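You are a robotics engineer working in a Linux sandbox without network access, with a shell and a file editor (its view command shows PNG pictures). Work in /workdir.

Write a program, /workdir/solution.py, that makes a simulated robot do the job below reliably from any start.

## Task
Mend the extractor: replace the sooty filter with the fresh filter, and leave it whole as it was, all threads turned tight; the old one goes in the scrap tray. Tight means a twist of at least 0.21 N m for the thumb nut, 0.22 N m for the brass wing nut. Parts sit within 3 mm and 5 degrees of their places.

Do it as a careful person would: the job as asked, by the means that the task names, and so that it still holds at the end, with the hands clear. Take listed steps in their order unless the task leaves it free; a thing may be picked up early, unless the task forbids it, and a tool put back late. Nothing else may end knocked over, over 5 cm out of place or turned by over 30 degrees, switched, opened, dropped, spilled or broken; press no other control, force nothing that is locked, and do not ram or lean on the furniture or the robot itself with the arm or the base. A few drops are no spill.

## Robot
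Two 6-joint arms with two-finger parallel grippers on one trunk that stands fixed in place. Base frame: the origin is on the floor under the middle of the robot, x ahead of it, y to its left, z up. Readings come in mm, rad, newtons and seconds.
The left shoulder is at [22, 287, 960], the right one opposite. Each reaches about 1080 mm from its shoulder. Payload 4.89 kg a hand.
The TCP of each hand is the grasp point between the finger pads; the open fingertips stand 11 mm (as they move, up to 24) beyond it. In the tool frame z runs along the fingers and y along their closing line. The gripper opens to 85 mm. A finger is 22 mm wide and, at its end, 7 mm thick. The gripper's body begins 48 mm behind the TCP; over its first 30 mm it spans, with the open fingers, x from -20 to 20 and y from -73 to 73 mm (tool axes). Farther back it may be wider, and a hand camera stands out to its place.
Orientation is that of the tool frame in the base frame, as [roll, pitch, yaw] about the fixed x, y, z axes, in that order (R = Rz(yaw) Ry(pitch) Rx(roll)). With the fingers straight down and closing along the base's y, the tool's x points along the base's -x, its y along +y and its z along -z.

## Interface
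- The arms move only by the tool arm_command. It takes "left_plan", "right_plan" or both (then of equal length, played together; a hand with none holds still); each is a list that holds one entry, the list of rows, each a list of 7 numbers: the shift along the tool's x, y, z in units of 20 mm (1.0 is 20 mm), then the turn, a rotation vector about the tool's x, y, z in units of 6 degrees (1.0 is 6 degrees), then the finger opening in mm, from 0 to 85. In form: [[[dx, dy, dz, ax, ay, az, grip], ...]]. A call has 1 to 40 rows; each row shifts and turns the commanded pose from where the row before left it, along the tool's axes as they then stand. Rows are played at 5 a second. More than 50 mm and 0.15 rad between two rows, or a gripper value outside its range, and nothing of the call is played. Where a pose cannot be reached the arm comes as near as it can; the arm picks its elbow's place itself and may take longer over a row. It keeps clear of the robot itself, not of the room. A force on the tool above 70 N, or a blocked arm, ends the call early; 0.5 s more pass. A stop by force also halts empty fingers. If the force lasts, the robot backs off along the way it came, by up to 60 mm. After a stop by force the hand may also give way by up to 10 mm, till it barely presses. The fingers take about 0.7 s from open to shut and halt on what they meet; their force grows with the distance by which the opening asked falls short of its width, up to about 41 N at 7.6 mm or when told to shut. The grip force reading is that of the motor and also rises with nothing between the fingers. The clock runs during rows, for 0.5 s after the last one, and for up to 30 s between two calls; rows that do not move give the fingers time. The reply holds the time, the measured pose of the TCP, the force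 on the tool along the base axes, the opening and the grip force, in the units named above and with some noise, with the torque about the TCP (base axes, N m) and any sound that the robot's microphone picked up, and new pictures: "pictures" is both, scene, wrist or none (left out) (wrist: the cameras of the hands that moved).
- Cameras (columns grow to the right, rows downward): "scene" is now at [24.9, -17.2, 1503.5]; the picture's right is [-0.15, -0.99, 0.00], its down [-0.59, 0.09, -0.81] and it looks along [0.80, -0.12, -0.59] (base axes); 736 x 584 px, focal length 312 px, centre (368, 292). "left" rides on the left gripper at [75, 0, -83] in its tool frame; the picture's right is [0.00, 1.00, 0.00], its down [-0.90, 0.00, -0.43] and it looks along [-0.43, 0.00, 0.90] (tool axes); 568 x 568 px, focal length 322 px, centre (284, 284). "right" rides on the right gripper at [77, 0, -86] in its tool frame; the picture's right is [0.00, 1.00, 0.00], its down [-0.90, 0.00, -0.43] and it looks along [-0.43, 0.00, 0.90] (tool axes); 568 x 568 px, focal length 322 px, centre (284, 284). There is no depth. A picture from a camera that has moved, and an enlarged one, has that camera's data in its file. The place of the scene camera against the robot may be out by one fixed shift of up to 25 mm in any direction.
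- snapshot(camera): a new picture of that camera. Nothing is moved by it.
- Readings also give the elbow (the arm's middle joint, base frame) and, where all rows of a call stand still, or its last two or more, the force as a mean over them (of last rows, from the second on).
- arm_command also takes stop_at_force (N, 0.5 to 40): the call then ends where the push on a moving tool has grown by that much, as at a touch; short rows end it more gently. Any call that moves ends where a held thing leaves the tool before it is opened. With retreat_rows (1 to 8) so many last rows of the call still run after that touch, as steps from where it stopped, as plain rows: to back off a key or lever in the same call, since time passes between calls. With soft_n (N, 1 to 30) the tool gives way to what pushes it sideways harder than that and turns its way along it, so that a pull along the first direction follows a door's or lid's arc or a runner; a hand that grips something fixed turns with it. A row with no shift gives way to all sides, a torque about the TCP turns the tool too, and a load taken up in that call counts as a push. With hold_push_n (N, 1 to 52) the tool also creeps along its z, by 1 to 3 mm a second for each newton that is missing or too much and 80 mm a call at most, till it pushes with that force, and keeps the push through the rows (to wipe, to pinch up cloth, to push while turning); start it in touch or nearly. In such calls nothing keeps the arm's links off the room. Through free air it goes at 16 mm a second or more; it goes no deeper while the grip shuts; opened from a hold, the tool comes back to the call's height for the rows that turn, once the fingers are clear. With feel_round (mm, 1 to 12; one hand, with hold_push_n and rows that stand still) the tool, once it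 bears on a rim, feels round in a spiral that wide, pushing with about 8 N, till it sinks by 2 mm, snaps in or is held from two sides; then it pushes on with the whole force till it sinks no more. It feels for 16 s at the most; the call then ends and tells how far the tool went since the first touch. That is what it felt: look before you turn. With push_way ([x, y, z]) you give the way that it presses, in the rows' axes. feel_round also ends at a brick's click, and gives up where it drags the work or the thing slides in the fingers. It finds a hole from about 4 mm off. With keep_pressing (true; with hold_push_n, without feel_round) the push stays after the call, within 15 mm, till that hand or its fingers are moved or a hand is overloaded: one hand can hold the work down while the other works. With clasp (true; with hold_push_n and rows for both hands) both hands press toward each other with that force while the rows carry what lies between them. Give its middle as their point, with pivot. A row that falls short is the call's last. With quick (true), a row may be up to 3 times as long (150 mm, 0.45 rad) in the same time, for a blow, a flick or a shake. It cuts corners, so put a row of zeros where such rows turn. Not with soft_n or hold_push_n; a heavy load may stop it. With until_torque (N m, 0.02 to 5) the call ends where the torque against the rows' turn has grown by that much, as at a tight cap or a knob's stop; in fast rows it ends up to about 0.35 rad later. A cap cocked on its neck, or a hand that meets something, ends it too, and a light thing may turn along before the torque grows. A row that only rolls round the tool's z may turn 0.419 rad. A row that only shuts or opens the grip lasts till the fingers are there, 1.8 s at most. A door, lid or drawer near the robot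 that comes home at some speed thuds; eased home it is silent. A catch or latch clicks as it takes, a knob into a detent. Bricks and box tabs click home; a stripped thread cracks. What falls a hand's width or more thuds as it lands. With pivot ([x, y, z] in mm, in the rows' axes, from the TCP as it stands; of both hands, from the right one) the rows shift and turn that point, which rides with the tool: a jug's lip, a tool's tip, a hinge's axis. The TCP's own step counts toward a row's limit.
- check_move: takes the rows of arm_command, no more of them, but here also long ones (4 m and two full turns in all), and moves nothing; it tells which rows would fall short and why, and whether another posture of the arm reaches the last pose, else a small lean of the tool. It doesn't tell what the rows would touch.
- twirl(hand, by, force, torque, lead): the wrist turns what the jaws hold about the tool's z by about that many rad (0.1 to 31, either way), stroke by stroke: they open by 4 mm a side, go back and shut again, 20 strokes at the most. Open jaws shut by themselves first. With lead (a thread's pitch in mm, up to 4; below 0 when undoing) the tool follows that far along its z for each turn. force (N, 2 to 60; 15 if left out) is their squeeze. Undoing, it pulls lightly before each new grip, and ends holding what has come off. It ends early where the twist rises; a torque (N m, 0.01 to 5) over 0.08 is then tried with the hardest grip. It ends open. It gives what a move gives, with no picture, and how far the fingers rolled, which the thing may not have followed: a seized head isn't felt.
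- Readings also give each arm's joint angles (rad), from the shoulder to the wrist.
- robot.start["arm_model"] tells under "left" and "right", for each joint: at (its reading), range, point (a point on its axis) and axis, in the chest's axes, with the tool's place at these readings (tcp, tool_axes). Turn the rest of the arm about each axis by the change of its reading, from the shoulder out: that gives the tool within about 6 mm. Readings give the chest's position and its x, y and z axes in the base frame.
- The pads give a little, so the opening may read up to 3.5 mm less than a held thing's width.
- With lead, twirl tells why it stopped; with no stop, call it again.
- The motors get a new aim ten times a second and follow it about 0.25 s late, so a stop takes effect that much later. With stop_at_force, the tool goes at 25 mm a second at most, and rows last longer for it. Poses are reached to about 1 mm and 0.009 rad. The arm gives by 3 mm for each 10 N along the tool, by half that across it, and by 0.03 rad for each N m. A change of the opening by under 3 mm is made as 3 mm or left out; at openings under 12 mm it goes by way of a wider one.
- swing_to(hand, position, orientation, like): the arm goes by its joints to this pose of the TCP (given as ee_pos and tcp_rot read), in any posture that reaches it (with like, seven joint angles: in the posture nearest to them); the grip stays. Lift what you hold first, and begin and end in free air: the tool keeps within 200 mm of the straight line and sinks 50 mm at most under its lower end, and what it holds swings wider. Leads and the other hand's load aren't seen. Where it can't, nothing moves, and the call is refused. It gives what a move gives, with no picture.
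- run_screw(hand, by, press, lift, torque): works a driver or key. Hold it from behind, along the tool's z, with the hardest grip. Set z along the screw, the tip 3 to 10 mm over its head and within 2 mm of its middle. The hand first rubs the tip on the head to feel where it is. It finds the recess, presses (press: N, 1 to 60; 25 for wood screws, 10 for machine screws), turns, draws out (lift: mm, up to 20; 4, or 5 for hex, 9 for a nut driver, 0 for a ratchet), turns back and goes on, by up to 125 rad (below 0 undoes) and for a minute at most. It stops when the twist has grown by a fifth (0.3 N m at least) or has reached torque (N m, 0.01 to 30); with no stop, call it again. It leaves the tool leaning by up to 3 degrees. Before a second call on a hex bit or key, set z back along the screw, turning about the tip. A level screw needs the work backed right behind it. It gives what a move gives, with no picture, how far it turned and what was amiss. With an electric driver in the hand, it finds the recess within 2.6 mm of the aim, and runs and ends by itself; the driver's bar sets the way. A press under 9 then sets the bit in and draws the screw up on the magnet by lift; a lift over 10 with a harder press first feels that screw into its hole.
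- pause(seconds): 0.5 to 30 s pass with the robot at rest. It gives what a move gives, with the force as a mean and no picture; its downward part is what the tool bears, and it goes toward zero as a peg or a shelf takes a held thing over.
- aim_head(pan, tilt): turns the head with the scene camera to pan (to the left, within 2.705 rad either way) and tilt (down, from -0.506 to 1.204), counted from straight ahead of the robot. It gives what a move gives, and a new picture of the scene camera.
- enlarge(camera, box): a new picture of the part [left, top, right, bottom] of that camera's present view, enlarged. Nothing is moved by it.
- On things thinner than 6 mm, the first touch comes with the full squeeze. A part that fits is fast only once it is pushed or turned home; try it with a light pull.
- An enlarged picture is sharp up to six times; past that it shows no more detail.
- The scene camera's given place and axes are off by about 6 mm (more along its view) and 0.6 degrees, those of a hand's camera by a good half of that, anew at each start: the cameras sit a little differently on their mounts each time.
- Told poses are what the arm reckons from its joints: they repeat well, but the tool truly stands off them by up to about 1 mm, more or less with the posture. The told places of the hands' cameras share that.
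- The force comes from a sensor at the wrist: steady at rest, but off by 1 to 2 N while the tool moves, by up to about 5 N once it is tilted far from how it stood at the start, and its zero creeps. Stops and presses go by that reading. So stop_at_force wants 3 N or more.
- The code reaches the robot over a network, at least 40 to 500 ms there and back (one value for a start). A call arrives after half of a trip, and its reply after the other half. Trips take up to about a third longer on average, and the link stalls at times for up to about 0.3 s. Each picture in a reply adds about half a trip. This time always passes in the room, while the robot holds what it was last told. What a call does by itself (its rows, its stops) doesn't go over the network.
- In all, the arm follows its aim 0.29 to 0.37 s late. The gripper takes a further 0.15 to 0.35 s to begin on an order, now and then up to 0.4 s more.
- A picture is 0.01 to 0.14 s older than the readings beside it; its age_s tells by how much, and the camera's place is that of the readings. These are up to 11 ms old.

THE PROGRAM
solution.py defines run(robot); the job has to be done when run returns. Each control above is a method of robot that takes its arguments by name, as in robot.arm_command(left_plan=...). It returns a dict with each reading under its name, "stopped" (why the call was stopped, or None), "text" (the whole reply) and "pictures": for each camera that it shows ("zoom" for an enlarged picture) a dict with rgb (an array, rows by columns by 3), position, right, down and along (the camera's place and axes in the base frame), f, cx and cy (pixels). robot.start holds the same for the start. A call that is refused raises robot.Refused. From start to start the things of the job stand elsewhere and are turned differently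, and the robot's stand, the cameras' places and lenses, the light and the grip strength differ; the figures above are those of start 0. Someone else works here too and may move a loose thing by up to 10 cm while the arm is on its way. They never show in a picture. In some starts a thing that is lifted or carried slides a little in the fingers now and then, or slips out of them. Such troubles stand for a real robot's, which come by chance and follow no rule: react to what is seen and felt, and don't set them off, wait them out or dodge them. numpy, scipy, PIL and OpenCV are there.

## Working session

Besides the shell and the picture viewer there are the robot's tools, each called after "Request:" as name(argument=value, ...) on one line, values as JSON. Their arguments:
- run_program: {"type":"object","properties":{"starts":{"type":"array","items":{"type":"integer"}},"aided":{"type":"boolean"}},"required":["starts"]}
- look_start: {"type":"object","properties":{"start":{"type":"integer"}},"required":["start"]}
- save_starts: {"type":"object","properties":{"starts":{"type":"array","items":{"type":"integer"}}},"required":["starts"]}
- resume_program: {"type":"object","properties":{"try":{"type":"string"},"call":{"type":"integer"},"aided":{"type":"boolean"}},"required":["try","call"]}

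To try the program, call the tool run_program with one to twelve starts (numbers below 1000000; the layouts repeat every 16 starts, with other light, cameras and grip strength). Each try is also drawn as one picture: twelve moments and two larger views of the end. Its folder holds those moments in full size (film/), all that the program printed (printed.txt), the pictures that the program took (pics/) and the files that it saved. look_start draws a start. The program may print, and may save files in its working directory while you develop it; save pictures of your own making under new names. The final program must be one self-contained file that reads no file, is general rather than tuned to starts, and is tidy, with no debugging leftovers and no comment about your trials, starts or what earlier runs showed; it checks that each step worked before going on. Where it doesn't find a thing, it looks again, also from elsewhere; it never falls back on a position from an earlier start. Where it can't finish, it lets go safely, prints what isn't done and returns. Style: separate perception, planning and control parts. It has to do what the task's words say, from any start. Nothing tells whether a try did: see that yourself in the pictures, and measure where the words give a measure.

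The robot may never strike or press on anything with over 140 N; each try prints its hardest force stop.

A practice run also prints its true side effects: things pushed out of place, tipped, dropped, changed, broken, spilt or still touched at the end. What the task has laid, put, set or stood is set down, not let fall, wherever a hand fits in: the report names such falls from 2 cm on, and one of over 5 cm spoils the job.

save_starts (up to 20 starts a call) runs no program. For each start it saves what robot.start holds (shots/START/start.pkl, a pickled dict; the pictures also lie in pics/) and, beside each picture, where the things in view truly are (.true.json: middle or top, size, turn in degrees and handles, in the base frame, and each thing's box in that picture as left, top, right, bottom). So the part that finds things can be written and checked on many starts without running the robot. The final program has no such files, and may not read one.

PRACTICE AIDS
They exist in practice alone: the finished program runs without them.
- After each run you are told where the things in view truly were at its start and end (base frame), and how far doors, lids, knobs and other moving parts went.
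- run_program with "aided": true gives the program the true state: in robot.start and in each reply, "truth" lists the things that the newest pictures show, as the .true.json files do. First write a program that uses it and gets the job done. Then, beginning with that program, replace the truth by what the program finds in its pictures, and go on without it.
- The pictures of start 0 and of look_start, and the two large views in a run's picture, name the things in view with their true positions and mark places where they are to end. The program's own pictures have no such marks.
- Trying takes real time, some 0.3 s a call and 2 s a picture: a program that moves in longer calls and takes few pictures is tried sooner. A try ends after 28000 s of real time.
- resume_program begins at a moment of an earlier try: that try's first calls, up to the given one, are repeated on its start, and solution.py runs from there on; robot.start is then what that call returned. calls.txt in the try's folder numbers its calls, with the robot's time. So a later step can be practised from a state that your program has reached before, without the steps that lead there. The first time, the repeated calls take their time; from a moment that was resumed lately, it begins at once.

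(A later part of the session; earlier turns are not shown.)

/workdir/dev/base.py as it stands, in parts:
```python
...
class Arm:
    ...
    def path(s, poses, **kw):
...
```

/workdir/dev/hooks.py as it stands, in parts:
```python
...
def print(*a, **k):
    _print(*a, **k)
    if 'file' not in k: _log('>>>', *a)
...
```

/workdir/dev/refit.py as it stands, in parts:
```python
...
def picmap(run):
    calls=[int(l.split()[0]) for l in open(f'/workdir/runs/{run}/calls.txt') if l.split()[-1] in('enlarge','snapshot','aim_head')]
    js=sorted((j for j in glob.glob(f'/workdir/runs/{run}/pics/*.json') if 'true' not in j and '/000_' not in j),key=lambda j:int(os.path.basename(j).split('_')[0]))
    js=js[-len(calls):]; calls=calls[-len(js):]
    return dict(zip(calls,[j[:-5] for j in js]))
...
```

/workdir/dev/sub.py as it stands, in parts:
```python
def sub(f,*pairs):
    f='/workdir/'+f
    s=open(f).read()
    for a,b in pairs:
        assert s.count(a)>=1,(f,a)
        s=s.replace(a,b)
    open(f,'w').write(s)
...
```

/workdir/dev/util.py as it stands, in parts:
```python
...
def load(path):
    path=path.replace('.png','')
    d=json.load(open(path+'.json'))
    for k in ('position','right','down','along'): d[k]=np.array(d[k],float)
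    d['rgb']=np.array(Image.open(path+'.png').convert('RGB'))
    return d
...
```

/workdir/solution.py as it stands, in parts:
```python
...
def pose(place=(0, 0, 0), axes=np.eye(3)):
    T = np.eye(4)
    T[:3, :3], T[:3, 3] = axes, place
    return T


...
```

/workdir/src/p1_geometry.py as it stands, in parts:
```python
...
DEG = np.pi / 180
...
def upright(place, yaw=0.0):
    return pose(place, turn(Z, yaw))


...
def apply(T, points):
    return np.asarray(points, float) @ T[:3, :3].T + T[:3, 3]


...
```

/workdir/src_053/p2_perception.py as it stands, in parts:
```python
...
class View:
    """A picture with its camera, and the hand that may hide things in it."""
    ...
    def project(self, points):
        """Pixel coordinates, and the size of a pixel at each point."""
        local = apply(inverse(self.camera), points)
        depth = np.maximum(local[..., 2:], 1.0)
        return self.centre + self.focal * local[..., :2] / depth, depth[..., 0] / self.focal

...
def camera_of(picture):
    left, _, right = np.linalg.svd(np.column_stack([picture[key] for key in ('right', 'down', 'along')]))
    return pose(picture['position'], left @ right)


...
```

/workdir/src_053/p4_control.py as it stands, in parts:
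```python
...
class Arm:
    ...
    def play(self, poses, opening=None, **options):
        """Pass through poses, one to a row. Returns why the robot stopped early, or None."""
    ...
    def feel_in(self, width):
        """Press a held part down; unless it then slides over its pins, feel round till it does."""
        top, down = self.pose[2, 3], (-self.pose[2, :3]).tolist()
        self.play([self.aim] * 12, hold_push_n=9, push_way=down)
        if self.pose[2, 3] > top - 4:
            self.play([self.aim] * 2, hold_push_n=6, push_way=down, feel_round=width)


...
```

View /tmp/m504.png

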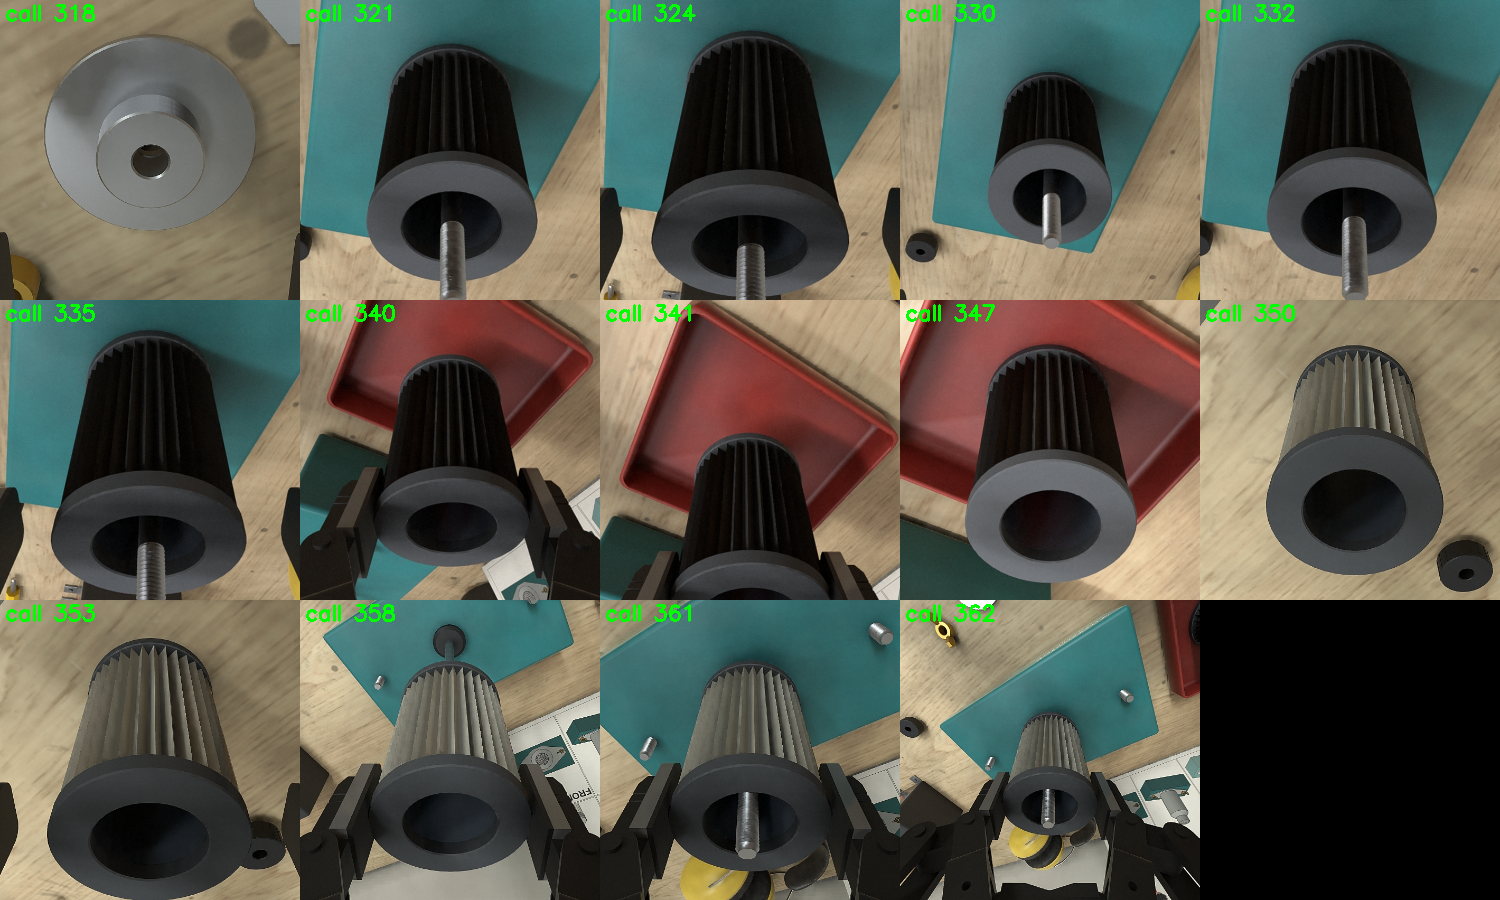

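```bash
cd /workdir; grep -h "  press" runs/04[4-9]*/log.txt runs/05*/log.txt | sed 's/.*press//' | awk '{gsub(/[\[\]]/," "); print int($3)}' | sort -n | uniq -c | tr '\n' ';'; python - <<'E'
import sys; sys.path.insert(0,'dev')
from sub import *
sub('src/p4_control.py',("""        \"\"\"Press a held part down; unless it then slides over its pins, feel round till it does.\"\"\"
        top, down = self.pose[2, 3], (-self.pose[2, :3]).tolist()
        self.play([self.aim] * 12, hold_push_n=9, push_way=down)
        if self.pose[2, 3] > top - 4:
            self.play([self.aim] * 2, hold_push_n=6, push_way=down, feel_round=width)
""","""        \"\"\"Press a held part down. If it slides over its pins, follow it home; if not, feel round till it does.\"\"\"
        top, down = self.pose[2, 3], (-self.pose[2, :3]).tolist()
        self.play([self.aim] * 12, hold_push_n=9, push_way=down)
        if self.pose[2, 3] > top - 4:
            self.play([self.aim] * 2, hold_push_n=6, push_way=down, feel_round=width)
        elif self.pose[2, 3] < top - 9:
            self.play([self.aim] * 16, hold_push_n=9, push_way=down)
"""))
E
./build.sh final; awk 'length>120{print FILENAME": "FNR}' solution.py; cp -r src src_055; cp solution.py dev/final_055.py; diff dev/final_053.py solution.py
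```

```text
      1 -29;      1 -24;      1 -20;      2 -18;      1 -17;      2 -16;      1 -15;      5 -6;      9 -5;      1 -4;      5 -1;     47 0;1993 solution.py
1203c1203,1206
<     return Goals.of(grips_round(part, apply(part.pose, part.kind.tumble.waist * Z), heads, LEANS, world.bench_height))
---
>     grips = grips_round(part, apply(part.pose, part.kind.tumble.waist * Z), heads, LEANS, world.bench_height)
>     # With the hand rolled about a lying part's axis, one finger stays above a low wall beside it.
>     return Goals.of((part.pose @ upright((0, 0, 0), roll * DEG) @ inverse(part.pose) @ tool, cost + abs(roll) / 8)
>                     for roll in ((0, -17, 17) if part.may_roll else (0,)) for tool, cost in grips)
1400c1403
<         """Press a held part down; unless it then slides over its pins, feel round till it does."""
---
>         """Press a held part down. If it slides over its pins, follow it home; if not, feel round till it does."""
1404a1408,1409
>         elif self.pose[2, 3] < top - 9:
>             self.play([self.aim] * 16, hold_push_n=9, push_way=down)
1923,1926c1928,1933
<         is_down = part.state == 'loose' or part.state == 'fallen' and part.is_tipped
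<         if not (is_down and self.world.is_in_tray(part)):
<             goals = partial(tray_goals, self.world)
<             self.hands.set_down(self.get(part, goals), goals, self.world.tray)
---
>         """Stand a part in the tray. One that has fallen into it is taken up and set down anew, if a hand can."""
>         world, goals = self.world, partial(tray_goals, self.world)
>         if part.state == 'fallen' and world.is_in_tray(part) and sum(map(world.is_in_tray, world.poor_places)) > 2:
>             print(f'The {part.name} stays in the tray as it fell: no hand gets hold of it.')
>         elif not (part.state == 'loose' and world.is_in_tray(part)):
>             self.hands.set_down(self.get(part, goals), goals, world.tray)
```

Request:
run_program(starts=[512,513,514,515,516,517,518,519,520,521,522,523], aided=false)

```text
start 512: the program ran to its end; ended at 1966 s after 796 calls; force stops 0; side effects: none; picture: runs/055_start512/film.png
truly, at the start (base frame, mm): fresh filter middle [609.0, -179.0, 942.0], turned 86.0 degrees; intake cowl middle [698.0, -38.0, 1062.0], turned -45.0 degrees; brass wing nut middle [639.0, 21.0, 990.0], turned -45.0 degrees; brass wing nut middle [757.0, -96.0, 990.0], turned -45.0 degrees; fume scrap top [546.0, 114.0, 904.0], turned -45.0 degrees; scrap tray middle [546.0, 114.0, 915.0], turned -45.0 degrees
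truly, at the end (base frame, mm): fresh filter middle [698.0, -37.0, 1018.0], turned 85.0 degrees; intake cowl middle [697.0, -38.0, 1062.0], turned -45.0 degrees; brass wing nut middle [639.0, 21.0, 990.0], turned -32.0 degrees; brass wing nut middle [756.0, -96.0, 990.0], turned -47.0 degrees; sooty filter middle [546.0, 115.0, 946.0], turned -27.0 degrees; fume scrap top [546.0, 114.0, 904.0], turned -45.0 degrees
truly, parts that move: left workbench drawer slides from 0 (shut) to 415 (open) mm: 0 at the start, 0 to 0 on the way, 0 at the end
Trying again: the left wing nut slipped out of the fingers.
The thumb nut is tight: it bore 0.38 N m.
The left wing nut is tight: it bore 0.42 N m.
The right wing nut is tight: it bore 0.42 N m.
The filter is replaced and the extractor is closed.

start 513: the program ran to its end; ended at 1991 s after 789 calls; force stops 0; side effects: none; picture: runs/055_start513/film.png
truly, at the start (base frame, mm): fresh filter middle [642.0, -129.0, 942.0], turned -119.0 degrees; intake cowl middle [698.0, 33.0, 1062.0], turned -45.0 degrees; brass wing nut middle [639.0, 92.0, 990.0], turned -45.0 degrees; brass wing nut middle [757.0, -26.0, 990.0], turned -45.0 degrees; fume scrap top [546.0, 185.0, 904.0], turned -45.0 degrees
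truly, at the end (base frame, mm): fresh filter middle [697.0, 33.0, 1018.0], turned -105.0 degrees; intake cowl middle [696.0, 33.0, 1062.0], turned -45.0 degrees; brass wing nut middle [639.0, 91.0, 990.0], turned -35.0 degrees; brass wing nut middle [756.0, -27.0, 990.0], turned -47.0 degrees; sooty filter middle [546.0, 185.0, 946.0], turned -46.0 degrees; fume scrap top [546.0, 185.0, 904.0], turned -45.0 degrees
truly, parts that move: left workbench drawer slides from 0 (shut) to 415 (open) mm: 0 at the start, 0 to 0 on the way, 0 at the end
The thumb nut is tight: it bore 0.39 N m.
The left wing nut is tight: it bore 0.46 N m.
The right wing nut is tight: it bore 0.47 N m.
The filter is replaced and the extractor is closed.

start 514: the program ran to its end; ended at 1721 s after 755 calls; force stops 0; side effects: none; picture: runs/055_start514/film.png
truly, at the start (base frame, mm): fresh filter middle [526.0, -155.0, 942.0], turned 43.0 degrees; intake cowl middle [627.0, 33.0, 1062.0], turned -45.0 degrees; brass wing nut middle [569.0, 92.0, 990.0], turned -45.0 degrees; brass wing nut middle [686.0, -26.0, 990.0], turned -45.0 degrees; fume scrap top [475.0, 185.0, 904.0], turned -45.0 degrees; scrap tray middle [475.0, 185.0, 915.0], turned -45.0 degrees; extractor housing middle [627.0, 33.0, 995.0], turned -45.0 degrees; leaflet middle [715.0, 326.0, 1020.0], turned -45.0 degrees
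truly, at the end (base frame, mm): fresh filter middle [627.0, 32.0, 1018.0], turned 57.0 degrees; intake cowl middle [627.0, 32.0, 1062.0], turned -45.0 degrees; brass wing nut middle [568.0, 91.0, 990.0], turned -42.0 degrees; brass wing nut middle [685.0, -26.0, 990.0], turned -42.0 degrees; sooty filter middle [475.0, 184.0, 946.0], turned -31.0 degrees; fume scrap top [475.0, 185.0, 904.0], turned -45.0 degrees
truly, parts that move: left workbench drawer slides from 0 (shut) to 415 (open) mm: 0 at the start, 0 to 0 on the way, 0 at the end
The thumb nut is tight: it bore 0.40 N m.
The left wing nut is tight: it bore 0.44 N m.
The right wing nut is tight: it bore 0.44 N m.
The filter is replaced and the extractor is closed.

start 515: the program ran to its end; ended at 2210 s after 901 calls; force stops 0; side effects: none; picture: runs/055_start515/film.png
truly, at the start (base frame, mm): fresh filter middle [813.0, -158.0, 942.0], turned -70.0 degrees; intake cowl middle [769.0, 33.0, 1062.0], turned -45.0 degrees; brass wing nut middle [710.0, 92.0, 990.0], turned -45.0 degrees; brass wing nut middle [827.0, -25.0, 990.0], turned -45.0 degrees; fume scrap top [617.0, 185.0, 904.0], turned -45.0 degrees
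truly, at the end (base frame, mm): intake cowl middle [768.0, 32.0, 1062.0], turned -46.0 degrees; brass wing nut middle [710.0, 91.0, 990.0], turned -27.0 degrees; brass wing nut middle [826.0, -28.0, 990.0], turned -86.0 degrees; sooty filter middle [616.0, 185.0, 946.0], turned -47.0 degrees; fume scrap top [617.0, 185.0, 904.0], turned -45.0 degrees
truly, parts that move: left workbench drawer slides from 0 (shut) to 415 (open) mm: 0 at the start, 0 to 0 on the way, 0 at the end
The thumb nut is tight: it bore 0.38 N m.
The left wing nut is tight: it bore 0.40 N m.
The right wing nut is tight: it bore 0.42 N m.
The filter is replaced and the extractor is closed.

start 516: the program ran to its end; ended at 2221 s after 934 calls; force stops 0; side effects: none; picture: runs/055_start516/film.png
truly, at the start (base frame, mm): fresh filter middle [680.0, -147.0, 942.0], turned 133.0 degrees; intake cowl middle [769.0, 33.0, 1062.0], turned -45.0 degrees; brass wing nut middle [710.0, 92.0, 990.0], turned -45.0 degrees; brass wing nut middle [827.0, -26.0, 990.0], turned -45.0 degrees; fume scrap top [617.0, 185.0, 904.0], turned -45.0 degrees
truly, at the end (base frame, mm): fresh filter middle [768.0, 31.0, 1018.0], turned 147.0 degrees; intake cowl middle [768.0, 32.0, 1062.0], turned -46.0 degrees; brass wing nut middle [710.0, 91.0, 990.0], turned -28.0 degrees; brass wing nut middle [826.0, -28.0, 990.0], turned 101.0 degrees; sooty filter middle [618.0, 187.0, 946.0], turned -45.0 degrees; fume scrap top [617.0, 185.0, 904.0], turned -45.0 degrees
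truly, parts that move: left workbench drawer slides from 0 (shut) to 415 (open) mm: 0 at the start, 0 to 0 on the way, 0 at the end
The thumb nut is tight: it bore 0.36 N m.
The left wing nut is tight: it bore 0.42 N m.
The right wing nut is tight: it bore 0.40 N m.
The filter is replaced and the extractor is closed.

start 517: the program ran to its end; ended at 1808 s after 788 calls; force stops 0; side effects: none; picture: runs/055_start517/film.png
truly, at the start (base frame, mm): fresh filter middle [539.0, -130.0, 942.0], turned -59.0 degrees; intake cowl middle [698.0, -38.0, 1062.0], turned -45.0 degrees; brass wing nut middle [639.0, 21.0, 990.0], turned -45.0 degrees; brass wing nut middle [757.0, -96.0, 990.0], turned -45.0 degrees; fume scrap top [571.0, 92.0, 904.0], turned 137.0 degrees; scrap tray middle [571.0, 92.0, 915.0], turned 137.0 degrees; leaflet middle [780.0, 255.0, 1020.0], turned -45.0 degrees
truly, at the end (base frame, mm): fresh filter middle [698.0, -38.0, 1018.0], turned -60.0 degrees; intake cowl middle [698.0, -38.0, 1062.0], turned -45.0 degrees; brass wing nut middle [639.0, 21.0, 990.0], turned -40.0 degrees; brass wing nut middle [757.0, -96.0, 990.0], turned -157.0 degrees; sooty filter middle [574.0, 92.0, 946.0], turned -27.0 degrees; fume scrap top [571.0, 92.0, 904.0], turned 137.0 degrees
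truly, parts that move: left workbench drawer slides from 0 (shut) to 415 (open) mm: 0 at the start, 0 to 0 on the way, 0 at the end
The thumb nut is tight: it bore 0.39 N m.
Trying again: the left wing nut slipped out of the fingers.
The left wing nut is tight: it bore 0.40 N m.
The right wing nut is tight: it bore 0.44 N m.
The filter is replaced and the extractor is closed.

start 518: the program ran to its end; ended at 1121 s after 436 calls; force stops 0; side effects: none; picture: runs/055_start518/film.png
truly, at the start (base frame, mm): fresh filter middle [641.0, -198.0, 942.0], turned -143.0 degrees; intake cowl middle [698.0, -38.0, 1062.0], turned -45.0 degrees; brass wing nut middle [639.0, 21.0, 990.0], turned -45.0 degrees; brass wing nut middle [757.0, -96.0, 990.0], turned -45.0 degrees; fume scrap top [546.0, 114.0, 904.0], turned -45.0 degrees; extractor housing middle [698.0, -38.0, 995.0], turned -45.0 degrees
truly, at the end (base frame, mm): fresh filter middle [697.0, -38.0, 1018.0], turned -143.0 degrees; filter lid middle [697.0, -38.0, 1069.0], turned -46.0 degrees; intake cowl middle [429.0, -23.0, 986.0], turned -45.0 degrees; thumb nut middle [868.0, -296.0, 909.0], turned -10.0 degrees; brass wing nut middle [569.0, -109.0, 910.0], turned -15.0 degrees; brass wing nut middle [711.0, -334.0, 910.0], turned -165.0 degrees; sooty filter middle [545.0, 114.0, 946.0], turned -29.0 degrees; fume scrap top [546.0, 114.0, 904.0], turned -45.0 degrees
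truly, parts that move: left workbench drawer slides from 0 (shut) to 415 (open) mm: 0 at the start, 0 to 0 on the way, 0 at the end
Trying again: the thumb nut slipped out of the fingers.
Trying again: the lid slipped out of the fingers.
Trying again: no hand can take the thumb nut to its place.
Trying again: no hand can take the thumb nut to its place.
Trying again: no hand can take the thumb nut to its place.
Trying again: no hand can take the thumb nut to its place.
Trying again: no hand can take the thumb nut to its place.
Trying again: no hand can take the thumb nut to its place.
Trying again: no hand can take the thumb nut to its place.
Trying again: no hand can take the thumb nut to its place.
Trying again: no hand can take the thumb nut to its place.
Stopped: no hand can take the thumb nut to its place. Not done: tighten the thumb nut, fit the cowl, tighten the left wing nut, tighten the right wing nut.

start 519: the program ran to its end; ended at 2341 s after 932 calls; force stops 0; side effects: none; picture: runs/055_start519/film.png
truly, at the start (base frame, mm): fresh filter middle [742.0, -46.0, 942.0], turned -119.0 degrees; intake cowl middle [769.0, 104.0, 1062.0], turned -45.0 degrees; brass wing nut middle [710.0, 162.0, 990.0], turned -45.0 degrees; brass wing nut middle [827.0, 45.0, 990.0], turned -45.0 degrees; fume scrap top [617.0, 256.0, 904.0], turned -45.0 degrees
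truly, at the end (base frame, mm): fresh filter middle [769.0, 103.0, 1018.0], turned -104.0 degrees; intake cowl middle [769.0, 103.0, 1062.0], turned -45.0 degrees; brass wing nut middle [711.0, 161.0, 990.0], turned -28.0 degrees; brass wing nut middle [828.0, 44.0, 990.0], turned 93.0 degrees; sooty filter middle [616.0, 256.0, 946.0], turned -30.0 degrees; fume scrap top [617.0, 256.0, 904.0], turned -45.0 degrees
truly, parts that move: left workbench drawer slides from 0 (shut) to 415 (open) mm: 0 at the start, 0 to 0 on the way, 0 at the end
The thumb nut is tight: it bore 0.39 N m.
The left wing nut is tight: it bore 0.41 N m.
The right wing nut is tight: it bore 0.41 N m.
The filter is replaced and the extractor is closed.

start 520: the program ran to its end; ended at 1910 s after 808 calls; force stops 0; side effects: none; picture: runs/055_start520/film.png
truly, at the start (base frame, mm): fresh filter middle [684.0, -301.0, 942.0], turned -83.0 degrees; intake cowl middle [698.0, -38.0, 1062.0], turned -45.0 degrees; brass wing nut middle [639.0, 21.0, 990.0], turned -45.0 degrees; brass wing nut middle [757.0, -96.0, 990.0], turned -45.0 degrees; fume scrap top [546.0, 114.0, 904.0], turned -45.0 degrees; scrap tray middle [546.0, 114.0, 915.0], turned -45.0 degrees; leaflet middle [785.0, 255.0, 1020.0], turned -45.0 degrees
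truly, at the end (base frame, mm): fresh filter middle [698.0, -38.0, 1018.0], turned -68.0 degrees; intake cowl middle [698.0, -38.0, 1062.0], turned -45.0 degrees; brass wing nut middle [639.0, 21.0, 990.0], turned -12.0 degrees; brass wing nut middle [756.0, -96.0, 990.0], turned -40.0 degrees; sooty filter middle [546.0, 116.0, 946.0], turned -30.0 degrees; fume scrap top [546.0, 114.0, 904.0], turned -45.0 degrees
truly, parts that move: left workbench drawer slides from 0 (shut) to 415 (open) mm: 0 at the start, 0 to 0 on the way, 0 at the end
The thumb nut is tight: it bore 0.39 N m.
Trying again: the left wing nut slipped out of the fingers.
Trying again: the left wing nut slipped out of the fingers.
The left wing nut is tight: it bore 0.39 N m.
The right wing nut is tight: it bore 0.40 N m.
The filter is replaced and the extractor is closed.

start 521: the program ran to its end; ended at 1640 s after 740 calls; force stops 0; side effects: none; picture: runs/055_start521/film.png
truly, at the start (base frame, mm): fresh filter middle [763.0, -89.0, 942.0], turned 179.0 degrees; intake cowl middle [627.0, 33.0, 1062.0], turned -45.0 degrees; brass wing nut middle [569.0, 92.0, 990.0], turned -45.0 degrees; brass wing nut middle [686.0, -25.0, 990.0], turned -45.0 degrees; fume scrap top [475.0, 185.0, 904.0], turned -45.0 degrees; scrap tray middle [475.0, 185.0, 915.0], turned -45.0 degrees; extractor housing middle [627.0, 33.0, 995.0], turned -45.0 degrees; leaflet middle [715.0, 326.0, 1020.0], turned -45.0 degrees
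truly, at the end (base frame, mm): intake cowl middle [626.0, 34.0, 1062.0], turned -45.0 degrees; brass wing nut middle [568.0, 92.0, 990.0], turned -37.0 degrees; brass wing nut middle [685.0, -26.0, 990.0], turned -46.0 degrees; sooty filter middle [475.0, 187.0, 946.0], turned -30.0 degrees; fume scrap top [475.0, 185.0, 904.0], turned -45.0 degrees
truly, parts that move: left workbench drawer slides from 0 (shut) to 415 (open) mm: 0 at the start, 0 to 0 on the way, 0 at the end
The thumb nut is tight: it bore 0.38 N m.
The left wing nut is tight: it bore 0.42 N m.
The right wing nut is tight: it bore 0.46 N m.
The filter is replaced and the extractor is closed.

start 522: the program ran to its end; ended at 1073 s after 398 calls; force stops 0; side effects: none; picture: runs/055_start522/film.png
truly, at the start (base frame, mm): fresh filter middle [574.0, -89.0, 942.0], turned 145.0 degrees; intake cowl middle [663.0, -2.0, 1062.0], turned -45.0 degrees; brass wing nut middle [604.0, 56.0, 990.0], turned -45.0 degrees; brass wing nut middle [721.0, -61.0, 990.0], turned -45.0 degrees; fume scrap top [511.0, 150.0, 904.0], turned -45.0 degrees; scrap tray middle [511.0, 150.0, 915.0], turned -45.0 degrees
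truly, at the end (base frame, mm): fresh filter middle [663.0, -3.0, 1018.0], turned 160.0 degrees; filter lid middle [663.0, -3.0, 1069.0], turned -29.0 degrees; intake cowl middle [691.0, -285.0, 986.0], turned -45.0 degrees; thumb nut middle [851.0, -250.0, 909.0], turned 10.0 degrees; brass wing nut middle [379.0, 54.0, 910.0], turned -15.0 degrees; brass wing nut middle [437.0, -31.0, 910.0], turned -135.0 degrees; sooty filter middle [510.0, 149.0, 946.0], turned -30.0 degrees; fume scrap top [511.0, 150.0, 904.0], turned -45.0 degrees
truly, parts that move: left workbench drawer slides from 0 (shut) to 415 (open) mm: 0 at the start, 0 to 0 on the way, 0 at the end
Trying again: no hand can take the thumb nut to its place.
Trying again: no hand can take the thumb nut to its place.
Trying again: no hand can take the thumb nut to its place.
Trying again: no hand can take the thumb nut to its place.
Trying again: no hand can take the thumb nut to its place.
Trying again: no hand can take the thumb nut to its place.
Trying again: no hand can take the thumb nut to its place.
Trying again: no hand can take the thumb nut to its place.
Trying again: no hand can take the thumb nut to its place.
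Stopped: no hand can take the thumb nut to its place. Not done: tighten the thumb nut, fit the cowl, tighten the left wing nut, tighten the right wing nut.

start 523: the program ran to its end; ended at 2223 s after 937 calls; force stops 0; side effects: none; picture: runs/055_start523/film.png
truly, at the start (base frame, mm): fresh filter middle [838.0, -162.0, 942.0], turned -118.0 degrees; intake cowl middle [769.0, 33.0, 1062.0], turned -45.0 degrees; brass wing nut middle [710.0, 92.0, 990.0], turned -45.0 degrees; brass wing nut middle [827.0, -26.0, 990.0], turned -45.0 degrees; fume scrap top [617.0, 185.0, 904.0], turned -45.0 degrees; scrap tray middle [617.0, 185.0, 915.0], turned -45.0 degrees
truly, at the end (base frame, mm): fresh filter middle [768.0, 31.0, 1018.0], turned -105.0 degrees; intake cowl middle [767.0, 32.0, 1062.0], turned -46.0 degrees; brass wing nut middle [710.0, 91.0, 990.0], turned -34.0 degrees; brass wing nut middle [824.0, -30.0, 990.0], turned 98.0 degrees; sooty filter middle [617.0, 187.0, 946.0], turned -47.0 degrees; fume scrap top [617.0, 185.0, 904.0], turned -45.0 degrees
truly, parts that move: left workbench drawer slides from 0 (shut) to 415 (open) mm: 0 at the start, 0 to 0 on the way, 0 at the end
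The thumb nut is tight: it bore 0.36 N m.
The left wing nut is tight: it bore 0.40 N m.
The right wing nut is tight: it bore 0.46 N m.
The filter is replaced and the extractor is closed.
```

```bash
cd /workdir; python - <<'E'
import sys; sys.path.insert(0,'dev')
from refit import *
ims=[]
for run in ('055_start518','055_start522'):
    M=picmap(run); cs=list(M)
    print(run,cs[-28:])
    for c in cs[-22:-16]:
        im=cv2.resize(cv2.imread(M[c]+'.png'),(400,400)); cv2.putText(im,'%s call %d'%(run[-3:],c),(5,20),0,0.7,(0,255,0),2); ims.append(im)
while len(ims)%4: ims.append(np.zeros_like(ims[0]))
cv2.imwrite('/tmp/m518.png',np.vstack([np.hstack(ims[i:i+4]) for i in range(0,len(ims),4)]))
E
```

```text
055_start518 [375, 381, 383, 386, 391, 393, 399, 401, 402, 403, 406, 407, 410, 411, 414, 415, 418, 419, 422, 423, 425, 426, 428, 429, 431, 432, 434, 435]
055_start522 [335, 341, 344, 347, 352, 354, 360, 363, 364, 365, 368, 369, 372, 373, 376, 377, 380, 381, 384, 385, 387, 388, 390, 391, 393, 394, 396, 397]
```

View /tmp/m518.png

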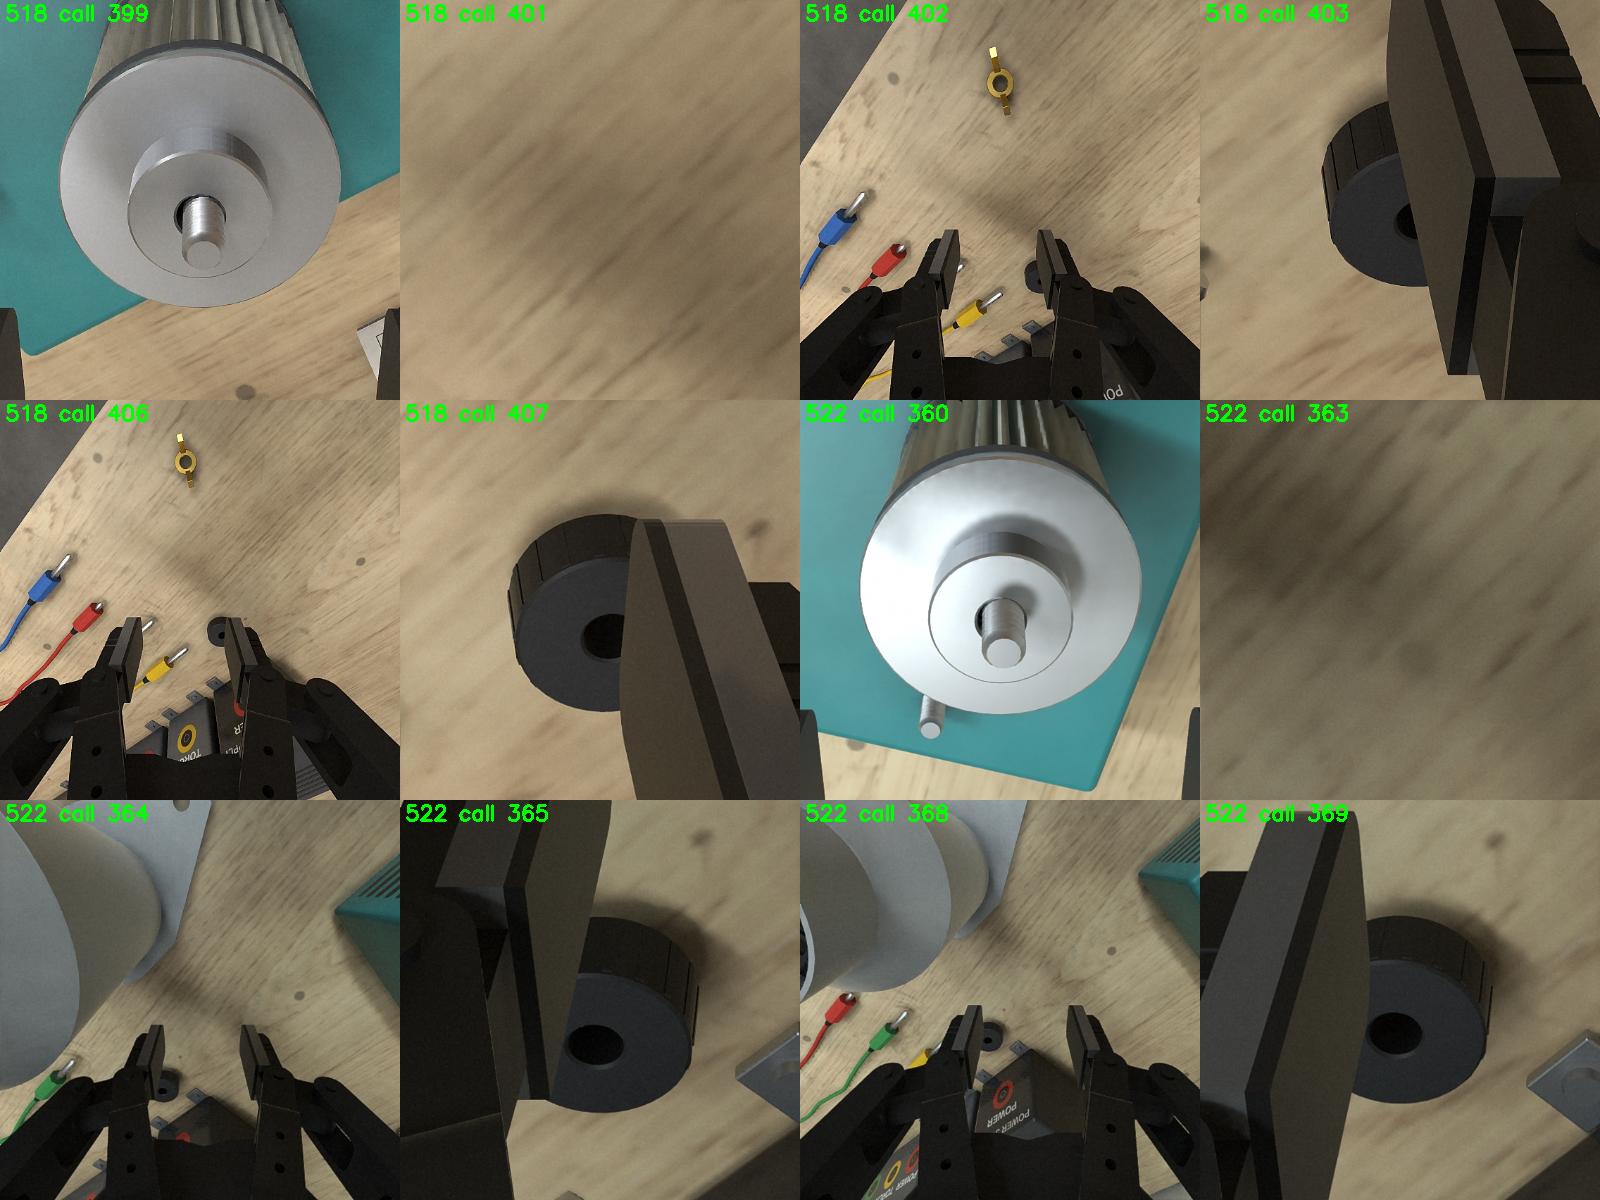

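View /workdir/runs/055_start522/film.png

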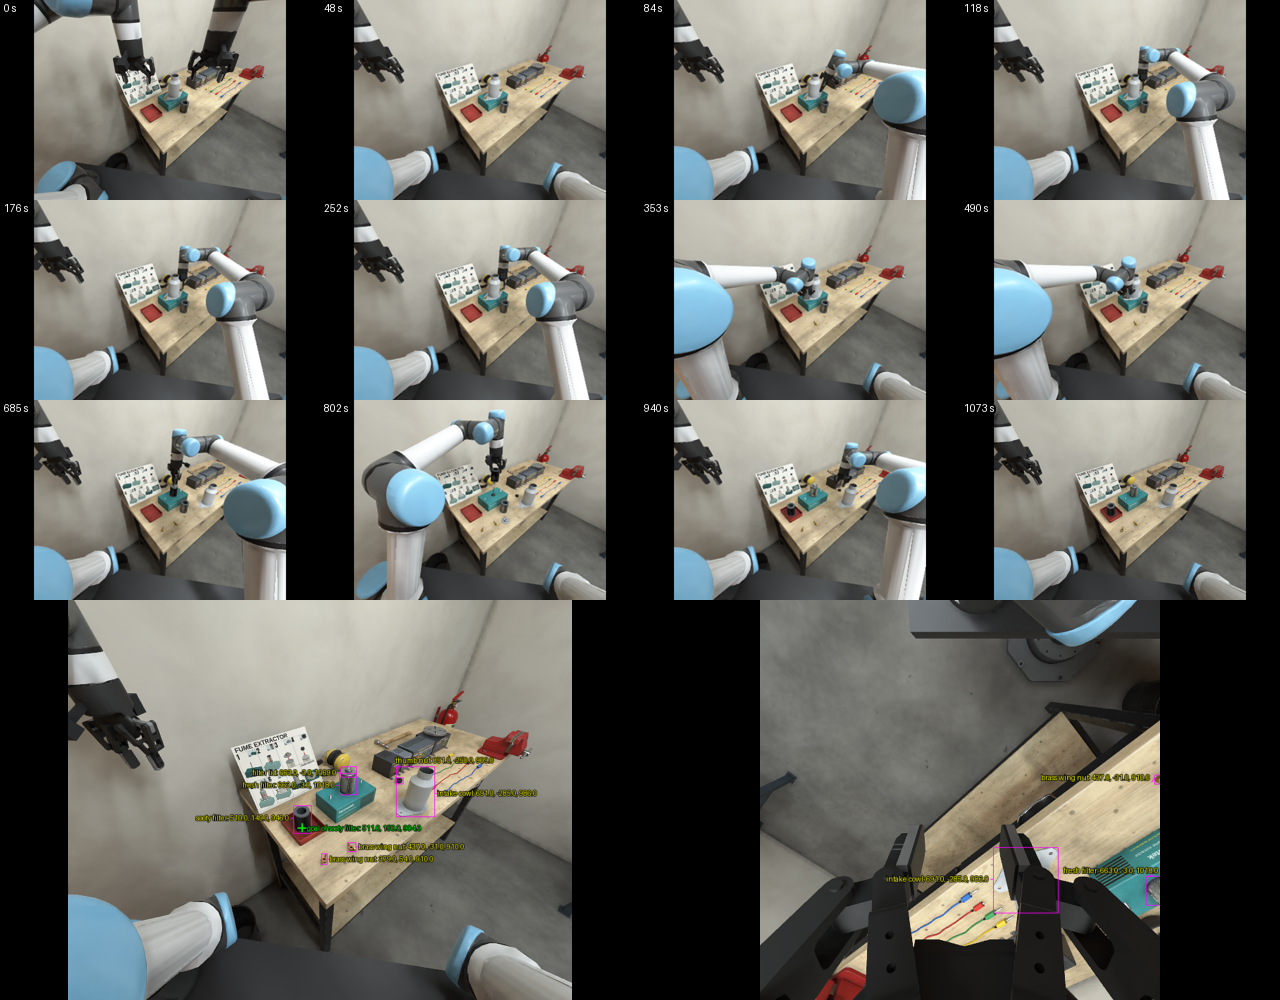

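```bash
cd /workdir; python - <<'E'
import sys; sys.path.insert(0,'dev')
from refit import *
ims=[]
for run,cs in (('055_start518',(406,410,414)),('055_start522',(368,372,376))):
    M=picmap(run)
    for c in cs:
        im=cv2.imread(M[c]+'.png'); im=cv2.resize(im,(568,568)); cv2.putText(im,'%s call %d'%(run[-3:],c),(5,20),0,0.7,(0,255,0),2); ims.append(im)
cv2.imwrite('/tmp/m518b.png',np.vstack([np.hstack(ims[i:i+3]) for i in range(0,len(ims),3)]))
# rectified head-camera views of all layouts
C={0:(698,-38),5:(698,-38),6:(698,-38),8:(698,-38),12:(698,-38),1:(698,33),15:(698,33),2:(627,33),9:(627,33),3:(769,33),4:(769,33),11:(769,33),7:(769,104),10:(663,-2),13:(627,-38),14:(733,68)}
ims=[]
for s in range(508,524):
    run=('053_start%d' if s<512 else '055_start%d')%s; M=picmap(run)
    bs=[b for c,b in M.items() if 12<c<22 and json.load(open(b+'.json'))['position'][0]<100]
    d=json.load(open(bs[0]+'.json')); v=View(dict(d,rgb=cv2.imread(bs[0]+'.png')))
    fr=upright((*C[s%16],900),-45*DEG); xs,ys=np.meshgrid(np.arange(-400,600,2.5),np.arange(400,-300,-2.5))
    px=v.project(apply(fr,np.dstack([xs,ys,0*xs])))[0]
    im=cv2.remap(v.rgb,(px-.5).astype(np.float32),None,cv2.INTER_LINEAR)
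    q=lambda a,b:(int((a+400)/2.5),int((400-b)/2.5))
    cv2.rectangle(im,q(285,-65),q(900,340),(0,255,0),1); cv2.rectangle(im,q(-500,160),q(500,340),(0,255,0),1); cv2.rectangle(im,q(-107,-64),q(107,64),(255,255,0),1)
    cv2.putText(im,str(s%16),(5,20),0,0.7,(0,255,0),2); ims.append(im)
cv2.imwrite('/tmp/ortho.png',np.vstack([np.hstack(ims[i:i+4]) for i in range(0,len(ims),4)]))
E
```

```text
(no output)
```

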